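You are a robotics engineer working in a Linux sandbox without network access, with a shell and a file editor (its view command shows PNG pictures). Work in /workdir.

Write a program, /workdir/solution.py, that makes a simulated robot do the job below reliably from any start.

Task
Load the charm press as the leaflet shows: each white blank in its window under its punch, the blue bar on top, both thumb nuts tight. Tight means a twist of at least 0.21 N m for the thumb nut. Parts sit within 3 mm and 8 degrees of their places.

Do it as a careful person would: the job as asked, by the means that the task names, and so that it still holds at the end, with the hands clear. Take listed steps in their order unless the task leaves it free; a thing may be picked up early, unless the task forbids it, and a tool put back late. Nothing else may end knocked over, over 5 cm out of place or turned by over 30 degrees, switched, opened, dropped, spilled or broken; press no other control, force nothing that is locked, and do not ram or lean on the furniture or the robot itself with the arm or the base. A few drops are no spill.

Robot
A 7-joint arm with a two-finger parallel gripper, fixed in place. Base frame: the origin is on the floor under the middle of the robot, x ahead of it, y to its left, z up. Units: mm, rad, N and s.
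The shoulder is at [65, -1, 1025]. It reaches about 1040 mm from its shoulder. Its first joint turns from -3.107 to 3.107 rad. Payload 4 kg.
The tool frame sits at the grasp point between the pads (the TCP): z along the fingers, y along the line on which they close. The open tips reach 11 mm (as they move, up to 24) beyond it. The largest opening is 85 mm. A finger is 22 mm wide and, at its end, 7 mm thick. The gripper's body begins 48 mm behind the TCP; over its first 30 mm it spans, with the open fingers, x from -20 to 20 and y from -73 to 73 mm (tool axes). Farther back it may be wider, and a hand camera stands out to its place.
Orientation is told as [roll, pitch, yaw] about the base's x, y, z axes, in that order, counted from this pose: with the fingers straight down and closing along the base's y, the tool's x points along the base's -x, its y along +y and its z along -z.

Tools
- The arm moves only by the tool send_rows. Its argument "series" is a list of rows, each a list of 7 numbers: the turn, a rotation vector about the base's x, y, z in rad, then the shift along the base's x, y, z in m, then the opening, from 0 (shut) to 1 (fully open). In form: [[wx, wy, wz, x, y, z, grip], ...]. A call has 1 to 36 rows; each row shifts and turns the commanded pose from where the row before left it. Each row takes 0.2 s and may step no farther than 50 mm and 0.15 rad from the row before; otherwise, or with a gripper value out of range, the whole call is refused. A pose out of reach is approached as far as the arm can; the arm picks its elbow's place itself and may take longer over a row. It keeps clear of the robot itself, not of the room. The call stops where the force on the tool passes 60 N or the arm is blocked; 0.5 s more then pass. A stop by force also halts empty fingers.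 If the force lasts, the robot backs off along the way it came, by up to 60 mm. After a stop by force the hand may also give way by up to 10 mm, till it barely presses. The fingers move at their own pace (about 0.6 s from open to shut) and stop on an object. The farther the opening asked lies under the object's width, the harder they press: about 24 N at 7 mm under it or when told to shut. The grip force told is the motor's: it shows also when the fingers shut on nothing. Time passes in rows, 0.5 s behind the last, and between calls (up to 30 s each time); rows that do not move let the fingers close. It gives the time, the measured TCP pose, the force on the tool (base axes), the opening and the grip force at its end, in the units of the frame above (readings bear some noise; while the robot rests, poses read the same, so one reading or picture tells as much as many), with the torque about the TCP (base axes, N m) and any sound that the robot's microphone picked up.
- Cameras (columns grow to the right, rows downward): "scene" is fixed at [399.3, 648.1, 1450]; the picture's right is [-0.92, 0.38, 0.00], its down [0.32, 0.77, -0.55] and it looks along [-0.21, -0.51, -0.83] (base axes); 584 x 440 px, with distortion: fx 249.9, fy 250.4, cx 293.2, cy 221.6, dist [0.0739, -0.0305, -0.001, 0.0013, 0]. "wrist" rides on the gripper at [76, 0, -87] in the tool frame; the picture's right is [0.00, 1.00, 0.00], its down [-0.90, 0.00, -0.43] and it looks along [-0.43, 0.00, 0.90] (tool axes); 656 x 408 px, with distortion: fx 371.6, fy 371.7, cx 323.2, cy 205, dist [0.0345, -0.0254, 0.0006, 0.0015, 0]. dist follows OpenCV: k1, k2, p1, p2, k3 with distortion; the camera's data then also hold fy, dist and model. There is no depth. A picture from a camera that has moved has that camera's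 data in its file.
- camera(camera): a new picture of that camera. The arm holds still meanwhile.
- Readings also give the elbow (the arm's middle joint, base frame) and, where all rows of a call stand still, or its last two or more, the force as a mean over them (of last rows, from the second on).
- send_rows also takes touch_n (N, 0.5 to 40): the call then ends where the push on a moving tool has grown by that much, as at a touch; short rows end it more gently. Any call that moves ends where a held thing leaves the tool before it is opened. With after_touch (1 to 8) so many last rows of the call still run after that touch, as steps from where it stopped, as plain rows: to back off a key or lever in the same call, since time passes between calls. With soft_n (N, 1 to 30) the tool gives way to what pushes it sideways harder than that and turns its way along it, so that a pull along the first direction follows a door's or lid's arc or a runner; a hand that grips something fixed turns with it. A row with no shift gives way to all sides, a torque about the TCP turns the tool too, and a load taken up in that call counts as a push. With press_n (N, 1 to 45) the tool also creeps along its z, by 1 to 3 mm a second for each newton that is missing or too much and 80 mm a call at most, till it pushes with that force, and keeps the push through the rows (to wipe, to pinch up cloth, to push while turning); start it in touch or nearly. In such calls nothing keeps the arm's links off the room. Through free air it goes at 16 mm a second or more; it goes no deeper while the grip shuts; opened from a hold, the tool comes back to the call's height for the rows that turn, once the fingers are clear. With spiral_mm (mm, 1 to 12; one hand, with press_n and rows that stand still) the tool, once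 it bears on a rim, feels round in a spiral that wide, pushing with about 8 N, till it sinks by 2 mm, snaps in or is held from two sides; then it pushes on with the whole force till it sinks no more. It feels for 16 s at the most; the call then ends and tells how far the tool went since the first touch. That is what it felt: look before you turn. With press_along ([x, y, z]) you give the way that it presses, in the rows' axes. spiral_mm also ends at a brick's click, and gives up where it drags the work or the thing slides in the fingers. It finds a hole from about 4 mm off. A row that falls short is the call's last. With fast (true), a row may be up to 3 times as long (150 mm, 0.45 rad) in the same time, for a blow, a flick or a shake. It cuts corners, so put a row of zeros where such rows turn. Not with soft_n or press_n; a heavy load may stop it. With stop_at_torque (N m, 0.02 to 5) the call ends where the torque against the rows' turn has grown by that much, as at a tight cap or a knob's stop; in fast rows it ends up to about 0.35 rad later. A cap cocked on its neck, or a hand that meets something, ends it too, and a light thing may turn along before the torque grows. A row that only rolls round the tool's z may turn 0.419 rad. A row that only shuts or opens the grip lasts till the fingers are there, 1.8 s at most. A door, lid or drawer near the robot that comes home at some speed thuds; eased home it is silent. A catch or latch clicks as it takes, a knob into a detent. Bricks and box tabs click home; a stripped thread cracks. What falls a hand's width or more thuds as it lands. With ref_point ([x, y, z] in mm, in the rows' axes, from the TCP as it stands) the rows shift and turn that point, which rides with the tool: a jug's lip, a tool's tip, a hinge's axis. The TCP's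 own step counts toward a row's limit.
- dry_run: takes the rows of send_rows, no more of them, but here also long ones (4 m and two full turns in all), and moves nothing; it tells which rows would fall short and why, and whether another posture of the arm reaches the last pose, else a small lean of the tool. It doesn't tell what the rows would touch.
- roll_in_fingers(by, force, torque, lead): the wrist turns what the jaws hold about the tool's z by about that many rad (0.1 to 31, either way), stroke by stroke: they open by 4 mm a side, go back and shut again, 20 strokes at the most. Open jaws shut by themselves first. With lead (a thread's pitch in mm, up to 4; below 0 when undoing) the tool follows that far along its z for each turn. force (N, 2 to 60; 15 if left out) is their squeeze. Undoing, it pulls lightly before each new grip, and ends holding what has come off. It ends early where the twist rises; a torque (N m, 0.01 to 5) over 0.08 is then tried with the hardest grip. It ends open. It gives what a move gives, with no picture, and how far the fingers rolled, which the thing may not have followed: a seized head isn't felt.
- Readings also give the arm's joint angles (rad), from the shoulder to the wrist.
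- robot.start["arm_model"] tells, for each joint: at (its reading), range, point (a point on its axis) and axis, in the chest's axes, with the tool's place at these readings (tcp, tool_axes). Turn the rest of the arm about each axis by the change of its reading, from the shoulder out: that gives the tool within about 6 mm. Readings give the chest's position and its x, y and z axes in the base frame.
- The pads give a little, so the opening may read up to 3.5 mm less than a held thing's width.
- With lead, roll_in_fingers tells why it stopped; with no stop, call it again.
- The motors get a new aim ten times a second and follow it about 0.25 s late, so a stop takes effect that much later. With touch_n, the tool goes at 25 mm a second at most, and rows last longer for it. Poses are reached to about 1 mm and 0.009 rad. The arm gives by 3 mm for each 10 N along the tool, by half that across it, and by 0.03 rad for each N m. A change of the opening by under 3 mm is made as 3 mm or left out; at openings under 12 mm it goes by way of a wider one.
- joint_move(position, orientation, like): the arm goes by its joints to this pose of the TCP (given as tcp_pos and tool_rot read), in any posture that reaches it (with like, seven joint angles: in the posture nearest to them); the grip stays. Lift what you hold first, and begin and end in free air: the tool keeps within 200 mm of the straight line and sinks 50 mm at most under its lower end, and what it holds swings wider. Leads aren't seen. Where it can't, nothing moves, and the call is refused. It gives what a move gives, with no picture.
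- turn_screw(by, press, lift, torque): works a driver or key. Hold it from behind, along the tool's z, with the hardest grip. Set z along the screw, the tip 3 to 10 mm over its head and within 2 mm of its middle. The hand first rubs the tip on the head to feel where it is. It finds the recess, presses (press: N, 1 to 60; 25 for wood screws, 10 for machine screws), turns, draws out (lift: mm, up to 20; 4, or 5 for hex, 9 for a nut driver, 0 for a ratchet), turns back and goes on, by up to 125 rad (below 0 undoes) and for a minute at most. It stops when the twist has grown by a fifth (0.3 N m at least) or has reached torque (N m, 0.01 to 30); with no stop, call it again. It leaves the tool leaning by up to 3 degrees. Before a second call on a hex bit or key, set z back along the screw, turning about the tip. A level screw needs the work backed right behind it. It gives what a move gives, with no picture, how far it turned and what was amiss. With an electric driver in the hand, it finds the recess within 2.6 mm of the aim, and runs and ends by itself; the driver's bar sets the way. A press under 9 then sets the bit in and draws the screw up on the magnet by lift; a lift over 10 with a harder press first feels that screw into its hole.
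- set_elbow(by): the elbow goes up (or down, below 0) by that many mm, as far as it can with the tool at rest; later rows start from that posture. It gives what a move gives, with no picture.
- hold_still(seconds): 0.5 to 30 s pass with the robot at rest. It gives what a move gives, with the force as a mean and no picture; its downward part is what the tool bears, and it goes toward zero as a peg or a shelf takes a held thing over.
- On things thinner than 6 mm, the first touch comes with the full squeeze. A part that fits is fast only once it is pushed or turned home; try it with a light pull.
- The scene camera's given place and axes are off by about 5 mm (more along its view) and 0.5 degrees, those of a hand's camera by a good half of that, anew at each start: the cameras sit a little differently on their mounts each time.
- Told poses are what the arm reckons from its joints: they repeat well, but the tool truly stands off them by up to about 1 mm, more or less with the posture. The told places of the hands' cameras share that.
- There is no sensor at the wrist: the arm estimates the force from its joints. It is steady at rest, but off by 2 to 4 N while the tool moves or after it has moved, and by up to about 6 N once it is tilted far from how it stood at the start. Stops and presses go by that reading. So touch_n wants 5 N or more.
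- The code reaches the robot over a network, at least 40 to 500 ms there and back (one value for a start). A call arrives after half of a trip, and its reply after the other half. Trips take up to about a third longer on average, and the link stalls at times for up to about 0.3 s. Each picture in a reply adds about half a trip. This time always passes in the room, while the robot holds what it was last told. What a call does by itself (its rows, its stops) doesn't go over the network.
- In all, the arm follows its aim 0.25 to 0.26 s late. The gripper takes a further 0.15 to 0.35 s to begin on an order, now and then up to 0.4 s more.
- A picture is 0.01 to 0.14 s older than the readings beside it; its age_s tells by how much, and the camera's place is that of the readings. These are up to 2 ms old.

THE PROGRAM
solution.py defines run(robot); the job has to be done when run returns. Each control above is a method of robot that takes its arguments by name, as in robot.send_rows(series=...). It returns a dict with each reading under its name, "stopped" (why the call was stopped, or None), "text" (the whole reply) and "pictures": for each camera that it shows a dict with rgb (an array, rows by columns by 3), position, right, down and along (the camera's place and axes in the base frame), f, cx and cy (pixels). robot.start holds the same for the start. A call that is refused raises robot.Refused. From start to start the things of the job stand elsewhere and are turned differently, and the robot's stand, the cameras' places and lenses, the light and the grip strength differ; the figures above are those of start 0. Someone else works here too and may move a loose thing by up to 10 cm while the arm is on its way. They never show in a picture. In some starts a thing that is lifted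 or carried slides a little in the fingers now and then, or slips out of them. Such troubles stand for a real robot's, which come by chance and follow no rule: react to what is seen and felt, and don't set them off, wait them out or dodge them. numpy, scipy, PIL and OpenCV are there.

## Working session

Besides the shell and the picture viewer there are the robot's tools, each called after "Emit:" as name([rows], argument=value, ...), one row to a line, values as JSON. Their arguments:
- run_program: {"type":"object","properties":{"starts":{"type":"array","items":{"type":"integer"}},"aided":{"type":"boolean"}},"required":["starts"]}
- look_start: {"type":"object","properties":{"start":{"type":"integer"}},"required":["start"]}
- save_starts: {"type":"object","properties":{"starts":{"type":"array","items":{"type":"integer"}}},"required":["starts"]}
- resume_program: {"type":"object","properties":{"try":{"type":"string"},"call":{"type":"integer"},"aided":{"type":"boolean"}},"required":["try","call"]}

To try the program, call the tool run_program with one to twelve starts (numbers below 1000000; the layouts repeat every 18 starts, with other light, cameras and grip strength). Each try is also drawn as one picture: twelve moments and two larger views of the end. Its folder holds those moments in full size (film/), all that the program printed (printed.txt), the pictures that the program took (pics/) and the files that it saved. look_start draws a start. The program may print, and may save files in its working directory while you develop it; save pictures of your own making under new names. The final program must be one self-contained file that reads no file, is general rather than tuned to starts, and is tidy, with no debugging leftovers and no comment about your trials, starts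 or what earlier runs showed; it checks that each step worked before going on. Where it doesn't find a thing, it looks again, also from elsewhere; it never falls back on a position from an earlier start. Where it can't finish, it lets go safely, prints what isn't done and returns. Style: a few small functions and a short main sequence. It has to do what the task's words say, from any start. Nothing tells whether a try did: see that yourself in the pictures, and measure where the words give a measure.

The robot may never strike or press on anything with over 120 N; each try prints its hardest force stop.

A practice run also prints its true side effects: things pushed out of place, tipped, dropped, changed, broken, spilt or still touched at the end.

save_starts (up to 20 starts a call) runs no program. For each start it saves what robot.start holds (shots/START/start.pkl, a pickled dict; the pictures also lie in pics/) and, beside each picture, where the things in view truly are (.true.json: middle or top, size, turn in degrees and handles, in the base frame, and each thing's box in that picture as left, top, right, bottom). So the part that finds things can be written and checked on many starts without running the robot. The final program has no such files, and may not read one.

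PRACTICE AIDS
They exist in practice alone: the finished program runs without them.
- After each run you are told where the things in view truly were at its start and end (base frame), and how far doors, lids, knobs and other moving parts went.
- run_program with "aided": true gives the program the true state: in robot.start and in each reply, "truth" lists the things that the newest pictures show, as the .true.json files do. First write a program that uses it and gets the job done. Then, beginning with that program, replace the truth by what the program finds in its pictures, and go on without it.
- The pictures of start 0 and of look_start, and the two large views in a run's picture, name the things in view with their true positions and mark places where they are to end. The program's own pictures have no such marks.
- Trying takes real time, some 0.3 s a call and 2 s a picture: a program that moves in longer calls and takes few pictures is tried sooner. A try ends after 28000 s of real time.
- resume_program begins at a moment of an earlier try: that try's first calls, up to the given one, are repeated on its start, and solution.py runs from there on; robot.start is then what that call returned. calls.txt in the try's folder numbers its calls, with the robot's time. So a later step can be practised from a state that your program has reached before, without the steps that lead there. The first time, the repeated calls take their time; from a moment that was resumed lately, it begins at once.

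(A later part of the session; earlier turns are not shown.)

```bash
cd /workdir/runs; for s in 27 34; do n=$(grep -n "insert thumb nut" 014_start$s/log.txt | tail -1 | cut -d: -f1); tail -n +$((n-2)) 014_start$s/log.txt | grep -v "^  *[~\^F]\|keys" | cut -c1-215 | sed 's/force=15 torque=0.35 lead=1.25//' | head -$((s==27?62:0)); done; grep -h -E "roll_in|run_down" 014_start34/log.txt | sed 's/force=15 torque=0.35 lead=1.25//' | cut -c1-200;  grep -c . 014_start*/log.txt
```

```text
301 > press_n=12 press_along=[0, 0, -1] n=5 d=[0.0, 0.0, 0.0] g=0 t 482.8 [664.5 238.8 837.8] F [-1.5 -1.  10.5] M-0.25 w 28.5  
302 > press_n=12 press_along=[0, 0, -1] spiral_mm=3 n=5 d=[0.0, 0.0, 0.0] g=0 t 496.8 [662.3 238.2 833.9] F [ 1.  -0.9  4.2] M-0.17 w 28.5 STOP the tool went since the first touch: [-2.0, -0.6, -3.7] | row 5: it san
   # insert thumb nut left -2.3 goal [-88.3   0.7  74.    0.    0.  129.8]
303 > n=1 d=[0.0, 0.0, 0.0] g=38 t 498.0 [662.3 238.2 833.9] F [ 1.3 -0.7  4.2] M-0.19 w 38.8  
304 > n=3 d=[0.0, 0.0, 39.3] g=38 t 499.2 [662.5 238.7 873.3] F [ 1.  -0.1 -0.1] M-0.18 w 38.8  
305 > n=2 d=[1.5, 0.1, 0.0] g=85 t 500.6 [664.  238.2 873.1] F [-0.5  0.8  0.9] M-0.13 w 85.2  
306 camera
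   # fit sits thumb nut [-0.8  0.4  0.   0.   0.   0. ] 0.64
307 > n=2 d=[2.2, -12.4, -0.1] g=0 t 501.9 [666.3 226.3 873. ] F [0.2 1.7 0.7] M-0.15 w 0.0  
308 > touch_n=9 n=4 d=[0.0, 0.0, -19.0] g=0 t 503.3 [666.4 226.4 853.5] F [1.7 0.1 1.3] M-0.16 w 0.0  
309 > touch_n=6 n=10 d=[0.0, 0.0, -14.0] g=0 t 505.5 [666.1 226.  847.5] F [ 1.3 -0.9  2.8] M-0.13 w 0.0 STOP row 8: TOUCH
   # stands_proud thumb nut 0.3 [-88.5  -0.9  74.    0.    0.  130. ]
310 > n=2 d=[-4.3, 11.8, 11.7] g=46 t 507.0 [662.1 238.2 859.9] F [ 1.4 -0.2  0.1] M-0.13 w 46.5  
311 > touch_n=8 n=8 d=[0.0, 0.0, -22.0] g=46 t 509.2 [662.  237.9 836.8] F [2.5 0.5 2.6] M-0.18 w 46.5  
312 roll_in_fingers by=27.646015351590183  t 571.8 [663.7 238.8 834.5] F [0.9 0.1 1.4] M-0.28 w 44.0  fingers rolled: 15.533 | strokes: 6
313 roll_in_fingers by=12.113015351590183  t 630.1 [663.5 239.  831.6] F [ 0.9 -0.9  1.4] M-0.17 w 44.0  fingers rolled: 12.113 | strokes: 5
314 > n=3 d=[0.0, 0.0, 41.6] g=46 t 631.4 [663.9 238.8 873.8] F [2.3 0.  1.3] M-0.10 w 47.2  
315 > n=2 d=[-12.7, 5.8, 0.0] g=0 t 632.9 [651.2 244.7 873.7] F [ 2.2 -0.6  0.3] M-0.25 w 0.0  
316 > touch_n=9 n=6 d=[0.0, 0.0, -26.0] g=0 t 634.6 [650.  244.1 846.9] F [ 2.5 -0.6  2.3] M-0.10 w 0.0  
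317 > touch_n=6 n=10 d=[0.0, 0.0, -14.0] g=0 t 636.8 [650.8 244.4 841.9] F [0.8 0.8 3.3] M-0.08 w 0.0 STOP row 8: TOUCH
   # stands_proud thumb nut 1.7 [-88.5  -0.9  67.    0.    0.   90. ]
   # run_down [-88.5  -0.9  68.7   0.    0.   90. ] False
318 > n=3 d=[0.0, 0.0, 31.3] g=46 t 637.9 [650.6 244.6 873.6] F [ 1.   0.7 -1. ] M-0.17 w 45.5  
319 > n=26 d=[11.5, -184.3, 0.0] g=46 t 643.7 [663.1  60.2 873.5] F [0.1 1.3 0.1] M0.03 w 45.5  
320 > n=2 d=[0.0, 0.0, -14.0] g=46 t 644.7 [662.6  60.3 859.3] F [ 0.4 -0.2  3.1] M-0.12 w 45.5  
321 > touch_n=8 n=8 d=[0.0, 0.0, -22.0] g=46 t 646.8 [662.9  60.3 836.7] F [ 0.6 -0.3  2.1] M-0.15 w 45.5  
322 roll_in_fingers by=30.0  t 709.6 [663.6  60.6 833.8] F [ 1.1 -0.4  2.2] M-0.18 w 44.0  fingers rolled: 15.708 | strokes: 6
323 roll_in_fingers by=30.0  t 781.6 [662.5  60.9 831.1] F [ 1.6 -0.1  1.1] M-0.05 w 44.0  fingers rolled: 15.708 | strokes: 6
324 roll_in_fingers by=16.33620833456486  t 823.6 [663.6  61.7 829.7] F [0.6 0.4 0.3] M-0.10 w 43.2 STOP fingers rolled: 5.986 | strokes: 4 | stopped: the twist at the wrist rose to the
325 > n=3 d=[0.0, 0.0, 43.5] g=46 t 824.8 [663.8  62.1 873.6] F [ 2.4 -0.2 -1.1] M-0.18 w 46.5  
326 > n=2 d=[-9.6, 8.3, 0.0] g=0 t 826.3 [654.6  70.9 873.4] F [ 2.7 -0.3  0.4] M-0.20 w 0.0  
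327 > touch_n=9 n=6 d=[0.0, 0.0, -26.0] g=0 t 828.0 [654.3  70.6 847.3] F [2.  0.  2.6] M-0.23 w 0.0  
328 > touch_n=6 n=10 d=[0.0, 0.0, -14.0] g=0 t 830.5 [654.   70.1 839.8] F [1.7 0.6 2.9] M-0.16 w 0.0 STOP row 10: TOUCH
   # stands_proud thumb nut -0.4 [89.2 -0.3 67.   0.   0.  90. ]
   # run_down [89.2 -0.3 66.6  0.   0.  90. ] True
329 > n=3 d=[0.0, 0.0, 33.4] g=46 t 831.7 [654.4  70.6 873.5] F [1.4 0.8 0.7] M-0.27 w 46.0  
330 > n=36 d=[7.7, 164.9, 0.0] g=46 t 836.0 [656.5 123.2 872.7] F [ 1.1 -0.1  0.5] M-0.09 w 45.5  out of reach, approached as far as the arm can: row 15 (row 15: joint 7 at its end (1 is at the shoulder); short by 3
331 > n=4 d=[0.1, 2.8, 0.0] g=46 t 837.4 [654.4 122.8 872.4] F [1.1 0.1 0.9] M-0.02 w 46.0  
332 > n=28 d=[7.4, 115.0, -18.5] g=46 t 838.8 [652.5 124.8 871.6] F [ 2.  -0.5  1. ] M-0.03 w 46.0  out of reach, approached as far as the arm can: row 4 (row 4: joint 7 at its end (1 is at the shoulder); short by 3
333 > touch_n=8 n=36 d=[8.2, 99.2, -34.9] g=46 t 839.5 [652.5 124.7 871.6] F [ 2.1 -0.4  1.1] M-0.04 w 46.0  out of reach, approached as far as the arm can: row 1 (row 1: joint 7 at its end (1 is at the shoulder); s
334 > touch_n=8 n=5 d=[1.1, 13.8, -4.8] g=46 t 840.3 [652.6 124.7 871.6] F [ 2.1 -0.4  1. ] M-0.03 w 46.0  out of reach, approached as far as the arm can: row 1 (row 1: joint 7 at its end (1 is at the shoulder); sho
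335 roll_in_fingers by=21.111502632123067  t 842.6 [652.5 124.7 871.5] F [ 2.3 -0.3  0.3] M-0.11 w 0.0 STOP fingers rolled: 0.0 | strokes: 0 | stopped: the jaws are shut, and hold nothi
336 roll_in_fingers by=20.611502632123067  t 844.7 [652.5 124.7 871.5] F [ 2.4 -0.3  0.4] M-0.13 w 0.0 STOP fingers rolled: 0.0 | strokes: 0 | stopped: the jaws are shut, and hold nothi
337 roll_in_fingers by=20.111502632123067  t 846.8 [652.5 124.7 871.5] F [ 2.3 -0.4  0.4] M-0.12 w 0.0 STOP fingers rolled: 0.0 | strokes: 0 | stopped: the jaws are shut, and hold nothi
338 roll_in_fingers by=19.611502632123067  t 848.8 [652.5 124.7 871.5] F [ 2.3 -0.3  0.4] M-0.13 w 0.0 STOP fingers rolled: 0.0 | strokes: 0 | stopped: the jaws are shut, and hold nothi
339 roll_in_fingers by=19.111502632123067  t 850.9 [652.5 124.7 871.5] F [ 2.3 -0.3  0.3] M-0.11 w 0.0 STOP fingers rolled: 0.0 | strokes: 0 | stopped: the jaws are shut, and hold nothi
340 roll_in_fingers by=18.611502632123067  t 853.0 [652.5 124.7 871.5] F [ 2.4 -0.3  0.2] M-0.13 w 0.0 STOP fingers rolled: 0.0 | strokes: 0 | stopped: the jaws are shut, and hold nothi
341 roll_in_fingers by=18.111502632123067  t 855.0 [652.5 124.7 871.5] F [ 2.5 -0.4  0.3] M-0.13 w 0.0 STOP fingers rolled: 0.0 | strokes: 0 | stopped: the jaws are shut, and hold nothi
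342 roll_in_fingers by=17.611502632123067  t 857.1 [652.5 124.7 871.5] F [ 2.3 -0.3  0.2] M-0.12 w 0.0 STOP fingers rolled: 0.0 | strokes: 0 | stopped: the jaws are shut, and hold nothi
343 roll_in_fingers by=17.111502632123067  t 859.2 [652.5 124.7 871.5] F [ 2.5 -0.2  0.3] M-0.13 w 0.0 STOP fingers rolled: 0.0 | strokes: 0 | stopped: the jaws are shut, and hold nothi
344 roll_in_fingers by=16.611502632123067  t 861.2 [652.5 124.7 871.5] F [ 2.3 -0.4  0.4] M-0.13 w 0.0 STOP fingers rolled: 0.0 | strokes: 0 | stopped: the jaws are shut, and hold nothi
345 roll_in_fingers by=16.111502632123067  t 863.3 [652.5 124.7 871.5] F [ 2.5 -0.3  0.3] M-0.13 w 0.0 STOP fingers rolled: 0.0 | strokes: 0 | stopped: the jaws are shut, and hold nothi
346 roll_in_fingers by=15.611502632123067  t 865.4 [652.5 124.7 871.5] F [ 2.5 -0.2  0.4] M-0.11 w 0.0 STOP fingers rolled: 0.0 | strokes: 0 | stopped: the jaws are shut, and hold nothi
347 roll_in_fingers by=15.111502632123067  t 867.4 [652.5 124.7 871.5] F [ 2.5 -0.3  0.4] M-0.13 w 0.0 STOP fingers rolled: 0.0 | strokes: 0 | stopped: the jaws are shut, and hold nothi
348 roll_in_fingers by=14.611502632123067  t 869.5 [652.5 124.7 871.5] F [ 2.5 -0.2  0.4] M-0.13 w 0.0 STOP fingers rolled: 0.0 | strokes: 0 | stopped: the jaws are shut, and hold nothi
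349 roll_in_fingers by=14.111502632123067  t 871.6 [652.5 124.7 871.5] F [ 2.6 -0.3  0.4] M-0.12 w 0.0 STOP fingers rolled: 0.0 | strokes: 0 | stopped: the jaws are shut, and hold nothi
350 roll_in_fingers by=13.611502632123067  t 873.6 [652.5 124.7 871.5] F [ 2.4 -0.3  0.3] M-0.13 w 0.0 STOP fingers rolled: 0.0 | strokes: 0 | stopped: the jaws are shut, and hold nothi
351 roll_in_fingers by=13.111502632123067  t 875.7 [652.5 124.7 871.5] F [ 2.5 -0.5  0.4] M-0.13 w 0.0 STOP fingers rolled: 0.0 | strokes: 0 | stopped: the jaws are shut, and hold nothi
352 roll_in_fingers by=12.611502632123067  t 877.8 [652.5 124.7 871.5] F [ 2.4 -0.3  0.3] M-0.13 w 0.0 STOP fingers rolled: 0.0 | strokes: 0 | stopped: the jaws are shut, and hold nothi
353 roll_in_fingers by=12.111502632123067  t 879.9 [652.5 124.7 871.5] F [ 2.4 -0.4  0.4] M-0.14 w 0.0 STOP fingers rolled: 0.0 | strokes: 0 | stopped: the jaws are shut, and hold nothi
354 roll_in_fingers by=11.611502632123067  t 881.9 [652.5 124.7 871.5] F [ 2.4 -0.5  0.3] M-0.14 w 0.0 STOP fingers rolled: 0.0 | strokes: 0 | stopped: the jaws are shut, and hold nothi
355 roll_in_fingers by=11.111502632123067  t 884.0 [652.5 124.7 871.5] F [ 2.4 -0.4  0.4] M-0.14 w 0.0 STOP fingers rolled: 0.0 | strokes: 0 | stopped: the jaws are shut, and hold nothi
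291 roll_in_fingers by=27.646015351590183  t 594.0 [563.3 240.  832.8] F [ 0.9 -0.2  0.3] M-0.15 w 44.8  fingers rolled: 15.882 | strokes: 6
292 roll_in_fingers by=11.764015351590183  t 653.4 [562.9 240.  831.1] F [-1.2 -0.3  1.7] M-0.06 w 44.8  fingers rolled: 11.764 | strokes: 5
   # run_down [-88.5  -0.2  68.9   0.    0.   89.8] False
303 roll_in_fingers by=30.0  t 675.5 [550.6 170.8 872.8] F [-0.2 -0.1  0.2] M0.00 w 0.0 STOP fingers rolled: 0.0 | strokes: 0 | stopped: the jaws are shut, and hold nothing
304 roll_in_fingers by=30.0  t 678.0 [550.6 170.8 872.8] F [-0.3  0.   0.2] M-0.01 w 0.0 STOP fingers rolled: 0.0 | strokes: 0 | stopped: the jaws are shut, and hold nothing
305 roll_in_fingers by=30.0  t 680.3 [550.6 170.8 872.8] F [-0.2 -0.1  0.3] M0.00 w 0.0 STOP fingers rolled: 0.0 | strokes: 0 | stopped: the jaws are shut, and hold nothing
306 roll_in_fingers by=30.0  t 682.6 [550.6 170.8 872.8] F [-0.2 -0.1  0.3] M-0.01 w 0.0 STOP fingers rolled: 0.0 | strokes: 0 | stopped: the jaws are shut, and hold nothing
307 roll_in_fingers by=30.0  t 685.0 [550.6 170.8 872.8] F [-0.2 -0.1  0.2] M-0.01 w 0.0 STOP fingers rolled: 0.0 | strokes: 0 | stopped: the jaws are shut, and hold nothing
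308 roll_in_fingers by=30.0  t 687.4 [550.6 170.8 872.8] F [-0.3 -0.2  0.3] M0.00 w 0.0 STOP fingers rolled: 0.0 | strokes: 0 | stopped: the jaws are shut, and hold nothing
309 roll_in_fingers by=30.0  t 689.6 [550.6 170.8 872.8] F [-0.4  0.   0.3] M0.00 w 0.0 STOP fingers rolled: 0.0 | strokes: 0 | stopped: the jaws are shut, and hold nothing
310 roll_in_fingers by=30.0  t 691.9 [550.6 170.8 872.8] F [-0.3 -0.2  0.3] M0.00 w 0.0 STOP fingers rolled: 0.0 | strokes: 0 | stopped: the jaws are shut, and hold nothing
311 roll_in_fingers by=30.0  t 694.2 [550.6 170.8 872.8] F [-0.2  0.   0.3] M0.00 w 0.0 STOP fingers rolled: 0.0 | strokes: 0 | stopped: the jaws are shut, and hold nothing
312 roll_in_fingers by=30.0  t 696.6 [550.6 170.8 872.8] F [-0.2  0.   0.2] M0.00 w 0.0 STOP fingers rolled: 0.0 | strokes: 0 | stopped: the jaws are shut, and hold nothing
313 roll_in_fingers by=30.0  t 698.9 [550.6 170.8 872.8] F [-0.3 -0.1  0.4] M0.00 w 0.0 STOP fingers rolled: 0.0 | strokes: 0 | stopped: the jaws are shut, and hold nothing
314 roll_in_fingers by=30.0  t 701.2 [550.6 170.8 872.8] F [-0.3  0.2  0.3] M0.00 w 0.0 STOP fingers rolled: 0.0 | strokes: 0 | stopped: the jaws are shut, and hold nothing
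315 roll_in_fingers by=30.0  t 703.5 [550.6 170.8 872.8] F [-0.1  0.   0.1] M-0.01 w 0.0 STOP fingers rolled: 0.0 | strokes: 0 | stopped: the jaws are shut, and hold nothing
316 roll_in_fingers by=30.0  t 705.7 [550.6 170.8 872.8] F [-0.3  0.   0.2] M0.00 w 0.0 STOP fingers rolled: 0.0 | strokes: 0 | stopped: the jaws are shut, and hold nothing
317 roll_in_fingers by=30.0  t 708.0 [550.6 170.8 872.8] F [-0.3  0.1  0.1] M0.01 w 0.0 STOP fingers rolled: 0.0 | strokes: 0 | stopped: the jaws are shut, and hold nothing
318 roll_in_fingers by=30.0  t 710.4 [550.6 170.8 872.8] F [-0.3 -0.1  0.2] M0.01 w 0.0 STOP fingers rolled: 0.0 | strokes: 0 | stopped: the jaws are shut, and hold nothing
319 roll_in_fingers by=30.0  t 712.6 [550.6 170.8 872.8] F [-0.2  0.1  0.3] M0.01 w 0.0 STOP fingers rolled: 0.0 | strokes: 0 | stopped: the jaws are shut, and hold nothing
320 roll_in_fingers by=30.0  t 715.0 [550.6 170.8 872.8] F [-0.2  0.1  0.2] M0.00 w 0.0 STOP fingers rolled: 0.0 | strokes: 0 | stopped: the jaws are shut, and hold nothing
321 roll_in_fingers by=30.0  t 717.3 [550.6 170.8 872.8] F [-0.3  0.   0.3] M0.00 w 0.0 STOP fingers rolled: 0.0 | strokes: 0 | stopped: the jaws are shut, and hold nothing
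322 roll_in_fingers by=30.0  t 719.6 [550.6 170.8 872.8] F [-0.1  0.   0.4] M0.00 w 0.0 STOP fingers rolled: 0.0 | strokes: 0 | stopped: the jaws are shut, and hold nothing
323 roll_in_fingers by=30.0  t 722.0 [550.6 170.8 872.8] F [-0.3  0.   0.3] M0.00 w 0.0 STOP fingers rolled: 0.0 | strokes: 0 | stopped: the jaws are shut, and hold nothing
324 roll_in_fingers by=30.0  t 724.3 [550.6 170.8 872.8] F [-0.3  0.   0.2] M0.01 w 0.0 STOP fingers rolled: 0.0 | strokes: 0 | stopped: the jaws are shut, and hold nothing
325 roll_in_fingers by=30.0  t 726.6 [550.6 170.8 872.8] F [-0.3 -0.1  0.3] M0.00 w 0.0 STOP fingers rolled: 0.0 | strokes: 0 | stopped: the jaws are shut, and hold nothing
326 roll_in_fingers by=30.0  t 728.9 [550.6 170.8 872.8] F [-0.2  0.1  0.3] M0.00 w 0.0 STOP fingers rolled: 0.0 | strokes: 0 | stopped: the jaws are shut, and hold nothing
327 roll_in_fingers by=30.0  t 731.2 [550.6 170.8 872.8] F [-0.3  0.2  0.2] M0.00 w 0.0 STOP fingers rolled: 0.0 | strokes: 0 | stopped: the jaws are shut, and hold nothing
328 roll_in_fingers by=30.0  t 733.5 [550.6 170.8 872.8] F [-0.1  0.   0.2] M0.01 w 0.0 STOP fingers rolled: 0.0 | strokes: 0 | stopped: the jaws are shut, and hold nothing
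329 roll_in_fingers by=30.0  t 735.8 [550.6 170.8 872.8] F [-0.4 -0.1  0.3] M0.01 w 0.0 STOP fingers rolled: 0.0 | strokes: 0 | stopped: the jaws are shut, and hold nothing
330 roll_in_fingers by=30.0  t 738.2 [550.6 170.8 872.8] F [-0.1  0.1  0.2] M0.00 w 0.0 STOP fingers rolled: 0.0 | strokes: 0 | stopped: the jaws are shut, and hold nothing
331 roll_in_fingers by=30.0  t 740.5 [550.6 170.8 872.8] F [-0.3  0.3  0.4] M0.01 w 0.0 STOP fingers rolled: 0.0 | strokes: 0 | stopped: the jaws are shut, and hold nothing
332 roll_in_fingers by=30.0  t 742.8 [550.6 170.8 872.8] F [-0.2  0.1  0.2] M0.01 w 0.0 STOP fingers rolled: 0.0 | strokes: 0 | stopped: the jaws are shut, and hold nothing
333 roll_in_fingers by=30.0  t 745.1 [550.6 170.8 872.8] F [-0.4 -0.2  0.3] M0.00 w 0.0 STOP fingers rolled: 0.0 | strokes: 0 | stopped: the jaws are shut, and hold nothing
334 roll_in_fingers by=30.0  t 747.3 [550.6 170.8 872.8] F [-0.3 -0.1  0.1] M0.00 w 0.0 STOP fingers rolled: 0.0 | strokes: 0 | stopped: the jaws are shut, and hold nothing
335 roll_in_fingers by=30.0  t 749.7 [550.6 170.8 872.8] F [-0.3  0.1  0.3] M0.01 w 0.0 STOP fingers rolled: 0.0 | strokes: 0 | stopped: the jaws are shut, and hold nothing
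336 roll_in_fingers by=30.0  t 752.0 [550.6 170.8 872.8] F [-0.2  0.   0.2] M0.00 w 0.0 STOP fingers rolled: 0.0 | strokes: 0 | stopped: the jaws are shut, and hold nothing
337 roll_in_fingers by=30.0  t 754.3 [550.6 170.8 872.8] F [-0.4  0.   0.4] M0.01 w 0.0 STOP fingers rolled: 0.0 | strokes: 0 | stopped: the jaws are shut, and hold nothing
338 roll_in_fingers by=30.0  t 756.7 [550.6 170.8 872.8] F [-0.4  0.   0. ] M0.00 w 0.0 STOP fingers rolled: 0.0 | strokes: 0 | stopped: the jaws are shut, and hold nothing
< truncated lines 102-265 >
...06 w 0.0 STOP fingers rolled: 0.0 | strokes: 0 | stopped: the jaws are shut, and hold nothing
515 roll_in_fingers by=30.0  t 1159.5 [558.1  70.5 873.4] F [1.5 0.3 1. ] M0.05 w 0.0 STOP fingers rolled: 0.0 | strokes: 0 | stopped: the jaws are shut, and hold nothing
516 roll_in_fingers by=30.0  t 1162.0 [558.1  70.5 873.4] F [1.5 0.4 0.9] M0.05 w 0.0 STOP fingers rolled: 0.0 | strokes: 0 | stopped: the jaws are shut, and hold nothing
517 roll_in_fingers by=30.0  t 1164.3 [558.1  70.5 873.4] F [1.5 0.3 0.9] M0.05 w 0.0 STOP fingers rolled: 0.0 | strokes: 0 | stopped: the jaws are shut, and hold nothing
518 roll_in_fingers by=30.0  t 1166.6 [558.1  70.5 873.4] F [1.6 0.2 0.9] M0.05 w 0.0 STOP fingers rolled: 0.0 | strokes: 0 | stopped: the jaws are shut, and hold nothing
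519 roll_in_fingers by=30.0  t 1168.9 [558.1  70.6 873.4] F [1.6 0.1 1.1] M0.06 w 0.0 STOP fingers rolled: 0.0 | strokes: 0 | stopped: the jaws are shut, and hold nothing
520 roll_in_fingers by=30.0  t 1171.2 [558.1  70.5 873.4] F [1.7 0.2 1.1] M0.05 w 0.0 STOP fingers rolled: 0.0 | strokes: 0 | stopped: the jaws are shut, and hold nothing
521 roll_in_fingers by=30.0  t 1173.5 [558.1  70.5 873.4] F [1.6 0.2 1. ] M0.06 w 0.0 STOP fingers rolled: 0.0 | strokes: 0 | stopped: the jaws are shut, and hold nothing
522 roll_in_fingers by=30.0  t 1175.8 [558.1  70.5 873.4] F [1.5 0.3 0.8] M0.05 w 0.0 STOP fingers rolled: 0.0 | strokes: 0 | stopped: the jaws are shut, and hold nothing
523 roll_in_fingers by=30.0  t 1178.2 [558.1  70.5 873.4] F [1.6 0.4 0.7] M0.05 w 0.0 STOP fingers rolled: 0.0 | strokes: 0 | stopped: the jaws are shut, and hold nothing
524 roll_in_fingers by=30.0  t 1180.5 [558.1  70.6 873.5] F [1.5 0.2 1. ] M0.06 w 0.0 STOP fingers rolled: 0.0 | strokes: 0 | stopped: the jaws are shut, and hold nothing
525 roll_in_fingers by=30.0  t 1182.8 [558.1  70.6 873.4] F [1.5 0.2 0.9] M0.05 w 0.0 STOP fingers rolled: 0.0 | strokes: 0 | stopped: the jaws are shut, and hold nothing
526 roll_in_fingers by=30.0  t 1185.1 [558.1  70.6 873.4] F [1.5 0.3 1. ] M0.05 w 0.0 STOP fingers rolled: 0.0 | strokes: 0 | stopped: the jaws are shut, and hold nothing
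527 roll_in_fingers by=30.0  t 1187.5 [558.1  70.5 873.4] F [1.6 0.2 0.9] M0.05 w 0.0 STOP fingers rolled: 0.0 | strokes: 0 | stopped: the jaws are shut, and hold nothing
528 roll_in_fingers by=30.0  t 1189.8 [558.1  70.5 873.4] F [1.5 0.2 1. ] M0.05 w 0.0 STOP fingers rolled: 0.0 | strokes: 0 | stopped: the jaws are shut, and hold nothing
529 roll_in_fingers by=30.0  t 1192.1 [558.1  70.5 873.4] F [1.4 0.2 0.9] M0.05 w 0.0 STOP fingers rolled: 0.0 | strokes: 0 | stopped: the jaws are shut, and hold nothing
530 roll_in_fingers by=30.0  t 1194.4 [558.1  70.6 873.4] F [1.5 0.1 1. ] M0.06 w 0.0 STOP fingers rolled: 0.0 | strokes: 0 | stopped: the jaws are shut, and hold nothing
531 roll_in_fingers by=30.0  t 1196.7 [558.1  70.5 873.4] F [1.5 0.3 1. ] M0.05 w 0.0 STOP fingers rolled: 0.0 | strokes: 0 | stopped: the jaws are shut, and hold nothing
532 roll_in_fingers by=30.0  t 1199.0 [558.1  70.5 873.4] F [1.6 0.2 0.9] M0.05 w 0.0 STOP fingers rolled: 0.0 | strokes: 0 | stopped: the jaws are shut, and hold nothing
533 roll_in_fingers by=30.0  t 1201.3 [558.1  70.5 873.4] F [1.4 0.2 1.2] M0.06 w 0.0 STOP fingers rolled: 0.0 | strokes: 0 | stopped: the jaws are shut, and hold nothing
534 roll_in_fingers by=30.0  t 1203.6 [558.1  70.6 873.4] F [1.7 0.2 1.1] M0.05 w 0.0 STOP fingers rolled: 0.0 | strokes: 0 | stopped: the jaws are shut, and hold nothing
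535 roll_in_fingers by=30.0  t 1206.0 [558.1  70.6 873.4] F [1.5 0.3 1.1] M0.06 w 0.0 STOP fingers rolled: 0.0 | strokes: 0 | stopped: the jaws are shut, and hold nothing
536 roll_in_fingers by=30.0  t 1208.3 [558.1  70.5 873.4] F [1.6 0.3 0.9] M0.05 w 0.0 STOP fingers rolled: 0.0 | strokes: 0 | stopped: the jaws are shut, and hold nothing
537 roll_in_fingers by=29.744243860841408  t 1210.6 [558.1  70.5 873.4] F [1.6 0.3 1. ] M0.06 w 0.0 STOP fingers rolled: 0.0 | strokes: 0 | stopped: the jaws are shut, and hold nothing
538 roll_in_fingers by=29.244243860841408  t 1212.9 [558.1  70.5 873.4] F [1.5 0.1 1.1] M0.05 w 0.0 STOP fingers rolled: 0.0 | strokes: 0 | stopped: the jaws are shut, and hold nothing
539 roll_in_fingers by=28.744243860841408  t 1215.2 [558.1  70.5 873.4] F [1.4 0.3 1. ] M0.04 w 0.0 STOP fingers rolled: 0.0 | strokes: 0 | stopped: the jaws are shut, and hold nothing
540 roll_in_fingers by=28.244243860841408  t 1217.7 [558.1  70.5 873.4] F [1.5 0.  0.9] M0.05 w 0.0 STOP fingers rolled: 0.0 | strokes: 0 | stopped: the jaws are shut, and hold nothing
541 roll_in_fingers by=27.744243860841408  t 1220.0 [558.1  70.6 873.4] F [1.6 0.2 1. ] M0.05 w 0.0 STOP fingers rolled: 0.0 | strokes: 0 | stopped: the jaws are shut, and hold nothing
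542 roll_in_fingers by=27.244243860841408  t 1222.3 [558.1  70.6 873.4] F [1.6 0.5 1. ] M0.05 w 0.0 STOP fingers rolled: 0.0 | strokes: 0 | stopped: the jaws are shut, and hold nothing
543 roll_in_fingers by=26.744243860841408  t 1224.6 [558.1  70.5 873.4] F [1.5 0.1 0.8] M0.06 w 0.0 STOP fingers rolled: 0.0 | strokes: 0 | stopped: the jaws are shut, and hold nothing
544 roll_in_fingers by=26.244243860841408  t 1226.9 [558.1  70.5 873.4] F [1.6 0.2 1. ] M0.05 w 0.0 STOP fingers rolled: 0.0 | strokes: 0 | stopped: the jaws are shut, and hold nothing
545 roll_in_fingers by=25.744243860841408  t 1229.3 [558.1  70.5 873.4] F [1.4 0.3 0.8] M0.05 w 0.0 STOP fingers rolled: 0.0 | strokes: 0 | stopped: the jaws are shut, and hold nothing
546 roll_in_fingers by=25.244243860841408  t 1231.6 [558.1  70.5 873.4] F [1.5 0.3 0.9] M0.05 w 0.0 STOP fingers rolled: 0.0 | strokes: 0 | stopped: the jaws are shut, and hold nothing
547 roll_in_fingers by=24.744243860841408  t 1233.9 [558.1  70.6 873.4] F [1.4 0.3 1. ] M0.06 w 0.0 STOP fingers rolled: 0.0 | strokes: 0 | stopped: the jaws are shut, and hold nothing
548 roll_in_fingers by=24.244243860841408  t 1236.2 [558.1  70.5 873.4] F [1.6 0.1 0.9] M0.05 w 0.0 STOP fingers rolled: 0.0 | strokes: 0 | stopped: the jaws are shut, and hold nothing
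549 roll_in_fingers by=23.744243860841408  t 1238.5 [558.1  70.5 873.4] F [1.3 0.4 1. ] M0.04 w 0.0 STOP fingers rolled: 0.0 | strokes: 0 | stopped: the jaws are shut, and hold nothing
550 roll_in_fingers by=23.244243860841408  t 1240.8 [558.1  70.5 873.4] F [1.5 0.4 0.9] M0.05 w 0.0 STOP fingers rolled: 0.0 | strokes: 0 | stopped: the jaws are shut, and hold nothing
551 roll_in_fingers by=22.744243860841408  t 1243.1 [558.1  70.5 873.4] F [1.5 0.  0.8] M0.05 w 0.0 STOP fingers rolled: 0.0 | strokes: 0 | stopped: the jaws are shut, and hold nothing
552 roll_in_fingers by=22.244243860841408  t 1245.4 [558.1  70.6 873.4] F [1.5 0.2 1. ] M0.05 w 0.0 STOP fingers rolled: 0.0 | strokes: 0 | stopped: the jaws are shut, and hold nothing
553 roll_in_fingers by=21.744243860841408  t 1247.8 [558.1  70.6 873.4] F [1.4 0.4 1. ] M0.05 w 0.0 STOP fingers rolled: 0.0 | strokes: 0 | stopped: the jaws are shut, and hold nothing
554 roll_in_fingers by=21.244243860841408  t 1250.1 [558.1  70.6 873.4] F [1.5 0.3 1. ] M0.05 w 0.0 STOP fingers rolled: 0.0 | strokes: 0 | stopped: the jaws are shut, and hold nothing
555 roll_in_fingers by=20.744243860841408  t 1252.4 [558.1  70.5 873.4] F [1.6 0.3 1. ] M0.06 w 0.0 STOP fingers rolled: 0.0 | strokes: 0 | stopped: the jaws are shut, and hold nothing
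556 roll_in_fingers by=20.244243860841408  t 1254.8 [558.1  70.5 873.4] F [1.5 0.4 1. ] M0.05 w 0.0 STOP fingers rolled: 0.0 | strokes: 0 | stopped: the jaws are shut, and hold nothing
557 roll_in_fingers by=19.744243860841408  t 1257.1 [558.1  70.5 873.4] F [1.7 0.4 1. ] M0.05 w 0.0 STOP fingers rolled: 0.0 | strokes: 0 | stopped: the jaws are shut, and hold nothing
558 roll_in_fingers by=19.244243860841408  t 1259.4 [558.1  70.6 873.4] F [1.6 0.4 0.8] M0.05 w 0.0 STOP fingers rolled: 0.0 | strokes: 0 | stopped: the jaws are shut, and hold nothing
559 roll_in_fingers by=18.744243860841408  t 1261.8 [558.1  70.6 873.4] F [1.5 0.3 1. ] M0.05 w 0.0 STOP fingers rolled: 0.0 | strokes: 0 | stopped: the jaws are shut, and hold nothing
560 roll_in_fingers by=18.244243860841408  t 1264.0 [558.1  70.5 873.4] F [1.5 0.1 0.9] M0.05 w 0.0 STOP fingers rolled: 0.0 | strokes: 0 | stopped: the jaws are shut, and hold nothing
561 roll_in_fingers by=17.744243860841408  t 1266.3 [558.1  70.5 873.4] F [1.6 0.2 1.1] M0.05 w 0.0 STOP fingers rolled: 0.0 | strokes: 0 | stopped: the jaws are shut, and hold nothing
562 roll_in_fingers by=17.244243860841408  t 1268.6 [558.1  70.5 873.4] F [1.6 0.3 1. ] M0.05 w 0.0 STOP fingers rolled: 0.0 | strokes: 0 | stopped: the jaws are shut, and hold nothing
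563 roll_in_fingers by=16.744243860841408  t 1270.9 [558.1  70.6 873.4] F [1.3 0.3 0.9] M0.05 w 0.0 STOP fingers rolled: 0.0 | strokes: 0 | stopped: the jaws are shut, and hold nothing
564 roll_in_fingers by=16.244243860841408  t 1273.2 [558.1  70.6 873.4] F [1.5 0.1 0.9] M0.06 w 0.0 STOP fingers rolled: 0.0 | strokes: 0 | stopped: the jaws are shut, and hold nothing
565 roll_in_fingers by=15.744243860841408  t 1275.5 [558.1  70.5 873.4] F [1.7 0.3 1.1] M0.06 w 0.0 STOP fingers rolled: 0.0 | strokes: 0 | stopped: the jaws are shut, and hold nothing
566 roll_in_fingers by=15.244243860841408  t 1277.8 [558.1  70.5 873.4] F [1.6 0.4 1. ] M0.05 w 0.0 STOP fingers rolled: 0.0 | strokes: 0 | stopped: the jaws are shut, and hold nothing
567 roll_in_fingers by=14.744243860841408  t 1280.2 [558.1  70.5 873.4] F [1.5 0.1 0.9] M0.04 w 0.0 STOP fingers rolled: 0.0 | strokes: 0 | stopped: the jaws are shut, and hold nothing
568 roll_in_fingers by=14.244243860841408  t 1282.5 [558.1  70.6 873.4] F [1.6 0.1 1. ] M0.05 w 0.0 STOP fingers rolled: 0.0 | strokes: 0 | stopped: the jaws are shut, and hold nothing
569 roll_in_fingers by=13.744243860841408  t 1284.8 [558.1  70.6 873.4] F [1.5 0.2 1.1] M0.06 w 0.0 STOP fingers rolled: 0.0 | strokes: 0 | stopped: the jaws are shut, and hold nothing
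570 roll_in_fingers by=13.244243860841408  t 1287.1 [558.1  70.5 873.4] F [1.7 0.1 1.1] M0.06 w 0.0 STOP fingers rolled: 0.0 | strokes: 0 | stopped: the jaws are shut, and hold nothing
571 roll_in_fingers by=12.744243860841408  t 1289.4 [558.1  70.5 873.4] F [1.6 0.3 1.1] M0.07 w 0.0 STOP fingers rolled: 0.0 | strokes: 0 | stopped: the jaws are shut, and hold nothing
572 roll_in_fingers by=12.244243860841408  t 1291.7 [558.1  70.6 873.5] F [1.4 0.3 0.9] M0.06 w 0.0 STOP fingers rolled: 0.0 | strokes: 0 | stopped: the jaws are shut, and hold nothing
573 roll_in_fingers by=11.744243860841408  t 1294.0 [558.1  70.5 873.4] F [1.5 0.4 1. ] M0.05 w 0.0 STOP fingers rolled: 0.0 | strokes: 0 | stopped: the jaws are shut, and hold nothing
574 roll_in_fingers by=11.244243860841408  t 1296.3 [558.1  70.5 873.4] F [1.4 0.2 1. ] M0.06 w 0.0 STOP fingers rolled: 0.0 | strokes: 0 | stopped: the jaws are shut, and hold nothing
575 roll_in_fingers by=10.744243860841408  t 1298.7 [558.1  70.5 873.4] F [1.5 0.3 0.9] M0.05 w 0.0 STOP fingers rolled: 0.0 | strokes: 0 | stopped: the jaws are shut, and hold nothing
576 roll_in_fingers by=10.244243860841408  t 1301.0 [558.1  70.5 873.4] F [1.4 0.3 1.2] M0.06 w 0.0 STOP fingers rolled: 0.0 | strokes: 0 | stopped: the jaws are shut, and hold nothing
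577 roll_in_fingers by=9.744243860841408  t 1303.6 [558.1  70.5 873.4] F [1.5 0.3 1.3] M0.06 w 0.0 STOP fingers rolled: 0.0 | strokes: 0 | stopped: the jaws are shut, and hold nothing
578 roll_in_fingers by=9.244243860841408  t 1305.9 [558.1  70.5 873.4] F [1.5 0.2 0.9] M0.06 w 0.0 STOP fingers rolled: 0.0 | strokes: 0 | stopped: the jaws are shut, and hold nothing
579 roll_in_fingers by=8.744243860841408  t 1308.2 [558.1  70.5 873.4] F [1.6 0.3 1.1] M0.05 w 0.0 STOP fingers rolled: 0.0 | strokes: 0 | stopped: the jaws are shut, and hold nothing
580 roll_in_fingers by=8.244243860841408  t 1310.5 [558.1  70.6 873.4] F [1.6 0.2 1. ] M0.05 w 0.0 STOP fingers rolled: 0.0 | strokes: 0 | stopped: the jaws are shut, and hold nothing
581 roll_in_fingers by=7.744243860841408  t 1312.8 [558.1  70.5 873.4] F [1.6 0.2 1. ] M0.05 w 0.0 STOP fingers rolled: 0.0 | strokes: 0 | stopped: the jaws are shut, and hold nothing
582 roll_in_fingers by=7.244243860841408  t 1315.1 [558.1  70.5 873.4] F [1.6 0.3 0.9] M0.07 w 0.0 STOP fingers rolled: 0.0 | strokes: 0 | stopped: the jaws are shut, and hold nothing
583 roll_in_fingers by=6.744243860841408  t 1317.5 [558.1  70.5 873.4] F [1.8 0.2 1. ] M0.06 w 0.0 STOP fingers rolled: 0.0 | strokes: 0 | stopped: the jaws are shut, and hold nothing
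584 roll_in_fingers by=6.244243860841408  t 1319.7 [558.1  70.5 873.4] F [1.7 0.3 0.9] M0.06 w 0.0 STOP fingers rolled: 0.0 | strokes: 0 | stopped: the jaws are shut, and hold nothing
585 roll_in_fingers by=5.744243860841408  t 1322.2 [558.1  70.5 873.4] F [1.5 0.5 1. ] M0.05 w 0.0 STOP fingers rolled: 0.0 | strokes: 0 | stopped: the jaws are shut, and hold nothing
586 roll_in_fingers by=5.244243860841408  t 1324.6 [558.1  70.5 873.4] F [1.5 0.2 1. ] M0.05 w 0.0 STOP fingers rolled: 0.0 | strokes: 0 | stopped: the jaws are shut, and hold nothing
587 roll_in_fingers by=4.744243860841408  t 1326.9 [558.1  70.5 873.4] F [1.5 0.1 1.1] M0.05 w 0.0 STOP fingers rolled: 0.0 | strokes: 0 | stopped: the jaws are shut, and hold nothing
588 roll_in_fingers by=4.244243860841408  t 1329.2 [558.1  70.6 873.4] F [1.5 0.4 1.3] M0.06 w 0.0 STOP fingers rolled: 0.0 | strokes: 0 | stopped: the jaws are shut, and hold nothing
589 roll_in_fingers by=3.744243860841408  t 1331.6 [558.1  70.5 873.4] F [1.4 0.2 1. ] M0.05 w 0.0 STOP fingers rolled: 0.0 | strokes: 0 | stopped: the jaws are shut, and hold nothing
590 roll_in_fingers by=3.244243860841408  t 1334.0 [558.1  70.5 873.4] F [1.5 0.2 1.1] M0.05 w 0.0 STOP fingers rolled: 0.0 | strokes: 0 | stopped: the jaws are shut, and hold nothing
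591 roll_in_fingers by=2.744243860841408  t 1336.2 [558.1  70.5 873.4] F [1.5 0.3 1. ] M0.06 w 0.0 STOP fingers rolled: 0.0 | strokes: 0 | stopped: the jaws are shut, and hold nothing
592 roll_in_fingers by=2.244243860841408  t 1338.5 [558.1  70.5 873.4] F [1.6 0.2 1. ] M0.06 w 0.0 STOP fingers rolled: 0.0 | strokes: 0 | stopped: the jaws are shut, and hold nothing
593 roll_in_fingers by=1.744243860841408  t 1340.9 [558.1  70.6 873.4] F [1.4 0.2 1.1] M0.06 w 0.0 STOP fingers rolled: 0.0 | strokes: 0 | stopped: the jaws are shut, and hold nothing
594 roll_in_fingers by=1.244243860841408  t 1343.2 [558.1  70.6 873.4] F [1.4 0.5 1. ] M0.06 w 0.0 STOP fingers rolled: 0.0 | strokes: 0 | stopped: the jaws are shut, and hold nothing
595 roll_in_fingers by=0.7442438608414079  t 1345.6 [558.1  70.6 873.4] F [1.4 0.3 0.9] M0.06 w 0.0 STOP fingers rolled: 0.0 | strokes: 0 | stopped: the jaws are shut, and hold nothing
   # run_down [89.1 -0.4 73.8  0.   0.  89.8] False
014_start22/log.txt:769
014_start27/log.txt:521
014_start33/log.txt:657
014_start34/log.txt:734
```

```bash
cd /workdir/runs; grep -B7 -A1 "slipped" 014_start33/log.txt | cut -c1-200 | head -12; echo; grep -B16 "^301 " 014_start27/log.txt | cut -c1-150 | grep -v camera | head -16; grep -h SLID 014*/log.txt | head; grep -h "stands_proud" 014*/log.txt | awk '{print $3,$4,$5}' | sort | awk '{a[$1" "$2]=a[$1" "$2]" "$3} END{for(k in a) print k,a[k]}'; grep -h "insert" 014*/log.txt | awk '{print $3,$4,$6}' | sort | awk '{a[$1" "$2]=a[$1" "$2]" "$3} END{for(k in a) print k,a[k]}'; grep -c "press_n=12" 014*/log.txt
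```

```text
246 camera
   # fit __init__ thumb nut [-0.7 -0.6  0.  -0.  -0.  -0.2] 0.52
247 > n=2 d=[0.7, -0.5, 25.6] g=0 t 397.7 [356.8 183.5 787. ] F [ 2.4 -1.1 -0.6] M0.18 w 28.7  
248 camera
   # fit follow thumb nut [ 0. -0.  0. -0.  0.  0.] 0.51
249 > n=4 d=[0.0, 0.0, 85.7] g=0 t 399.3 [357.  183.6 872.5] F [ 2.  -1.4  0.8] M0.13 w 28.7  
250 > n=9 d=[156.7, -121.5, 0.0] g=0 t 400.6 [421.1 132.9 872. ] F [ 1.2 -1.5 -0.4] M0.11 w 4.8 STOP heard: thud | row 4: the held thing left the tool; the commanded pose is now the measured one
   # TROUBLE the part slipped out of the fingers
251 > n=6 d=[92.3, -70.3, 0.6] g=85 t 402.6 [513.2  62.4 872.6] F [ 1.8 -1.   1.1] M0.19 w 85.2  

   # fit __init__ thumb nut [-1.1  0.5  0.  -0.  -0.  -0.6] 0.53
291 > n=2 d=[-0.1, 0.2, 26.2] g=0 t 469.6 [ 546.6 -222.9  788.1] F [0.5 0.4 0.3] M-0.41 w 29.5  
   # fit follow thumb nut [-0. -0.  0.  0. -0. -0.] 0.46
293 > n=4 d=[0.0, 0.0, 85.2] g=0 t 471.2 [ 546.4 -222.   873.6] F [ 0.1 -0.1 -0.5] M-0.16 w 29.5  
294 > n=17 d=[117.4, 462.0, 0.0] g=0 t 475.1 [663.3 240.1 872.7] F [-0.5 -2.  -0.3] M-0.19 w 29.5  
295 > n=2 d=[0.0, 0.0, -10.5] g=0 t 476.1 [663.7 240.  862.8] F [ 2.2 -0.2  0.6] M-0.13 w 29.5  
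   # fit follow thumb nut [ 0.  0.  0. -0. -0.  0.] 0.50
   # fit frame_in base [ 0.3  0.4  0.   0.   0.  -0.1] 0.80
297 > n=2 d=[0.9, -1.4, -12.7] g=0 t 477.2 [664.6 238.  850. ] F [ 0.8 -0.8  0.7] M-0.29 w 29.5  
   # fit follow thumb nut [-0.  0. -0.  0. -0.  0.] 0.51
   # fit frame_in base [ 0.1  0.1  0.   0.   0.  -0.1] 0.74
299 > n=2 d=[0.3, 0.5, -2.2] g=0 t 478.4 [665.4 239.1 847.8] F [ 0.9 -0.9  0.2] M-0.24 w 29.5  
300 > touch_n=9 n=12 d=[0.0, 0.0, -17.5] g=0 t 481.3 [664.5 238.8 838.1] F [1.9 0.4 2.8] M-0.26 w 28.5 STOP row 11: TOUCH
301 > press_n=12 press_along=[0, 0, -1] n=5 d=[0.0, 0.0, 0.0] g=0 t 482.8 [664.5 238.8 837.8] F [-1.5 -1.  10.5] M-0.25 w 28.5  
   # SLID die plate [0.4 0.1 0.1] [-1.6  5.2  0.4] 0.74
   # SLID heart blank [ 0.3  0.1 -0.3] [-0.5 -3.3 -1.7] 0.74
   # SLID heart blank [-1.7  0.  -0.9] [0.9 3.1 0.7] 0.78
   # SLID heart punch [-2.7 -0.3  1.1] [0.9 2.7 1.2] 0.88
die plate  -0.2 -0.2 -0.2 0.1
bear punch  -0.2 -0.3 -0.3 0.0
star punch  -0.1 -0.1 -0.3 0.2
heart punch  -0.1 -0.2 -0.3 0.0
anvil pad  -0.2 -0.3 0.1 0.1
clamp bar  -0.1 -0.2 -0.4 0.0
bear blank  -0.2 -0.2 -0.5 0.2
thumb nut  -0.1 -0.4 -inf -inf -inf 0.1 0.3 0.3 0.3 0.4 0.5 0.6 1.7 1.8 1.8 1.9 6.7 6.7 6.7 6.8 6.8 6.8 6.9
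heart blank  -0.1 -0.2 -0.3 0.0
star blank  -0.1 -0.1 3.8 3.9
die plate  -0.2 -0.6 0.2 0.4
bear punch  -0.2 -0.2 -0.9 0.1
star punch  -0.2 -0.6 -0.7 -1.1
heart punch  -0.0 -0.2 -0.5 -0.5
anvil pad  -0.3 0.1 0.1 0.3
clamp bar  -0.2 -0.5 -0.6 0.4
bear blank  10.0 10.0 10.0 10.2
thumb nut  -0.5 -0.8 -0.9 -1.1 -2.2 -2.3 0.4 0.5
heart blank  10.0 10.0 10.9 11.6
star blank  10.0 10.1 9.8 9.8
014_start22/log.txt:4
014_start27/log.txt:3
014_start33/log.txt:0
014_start34/log.txt:2
```

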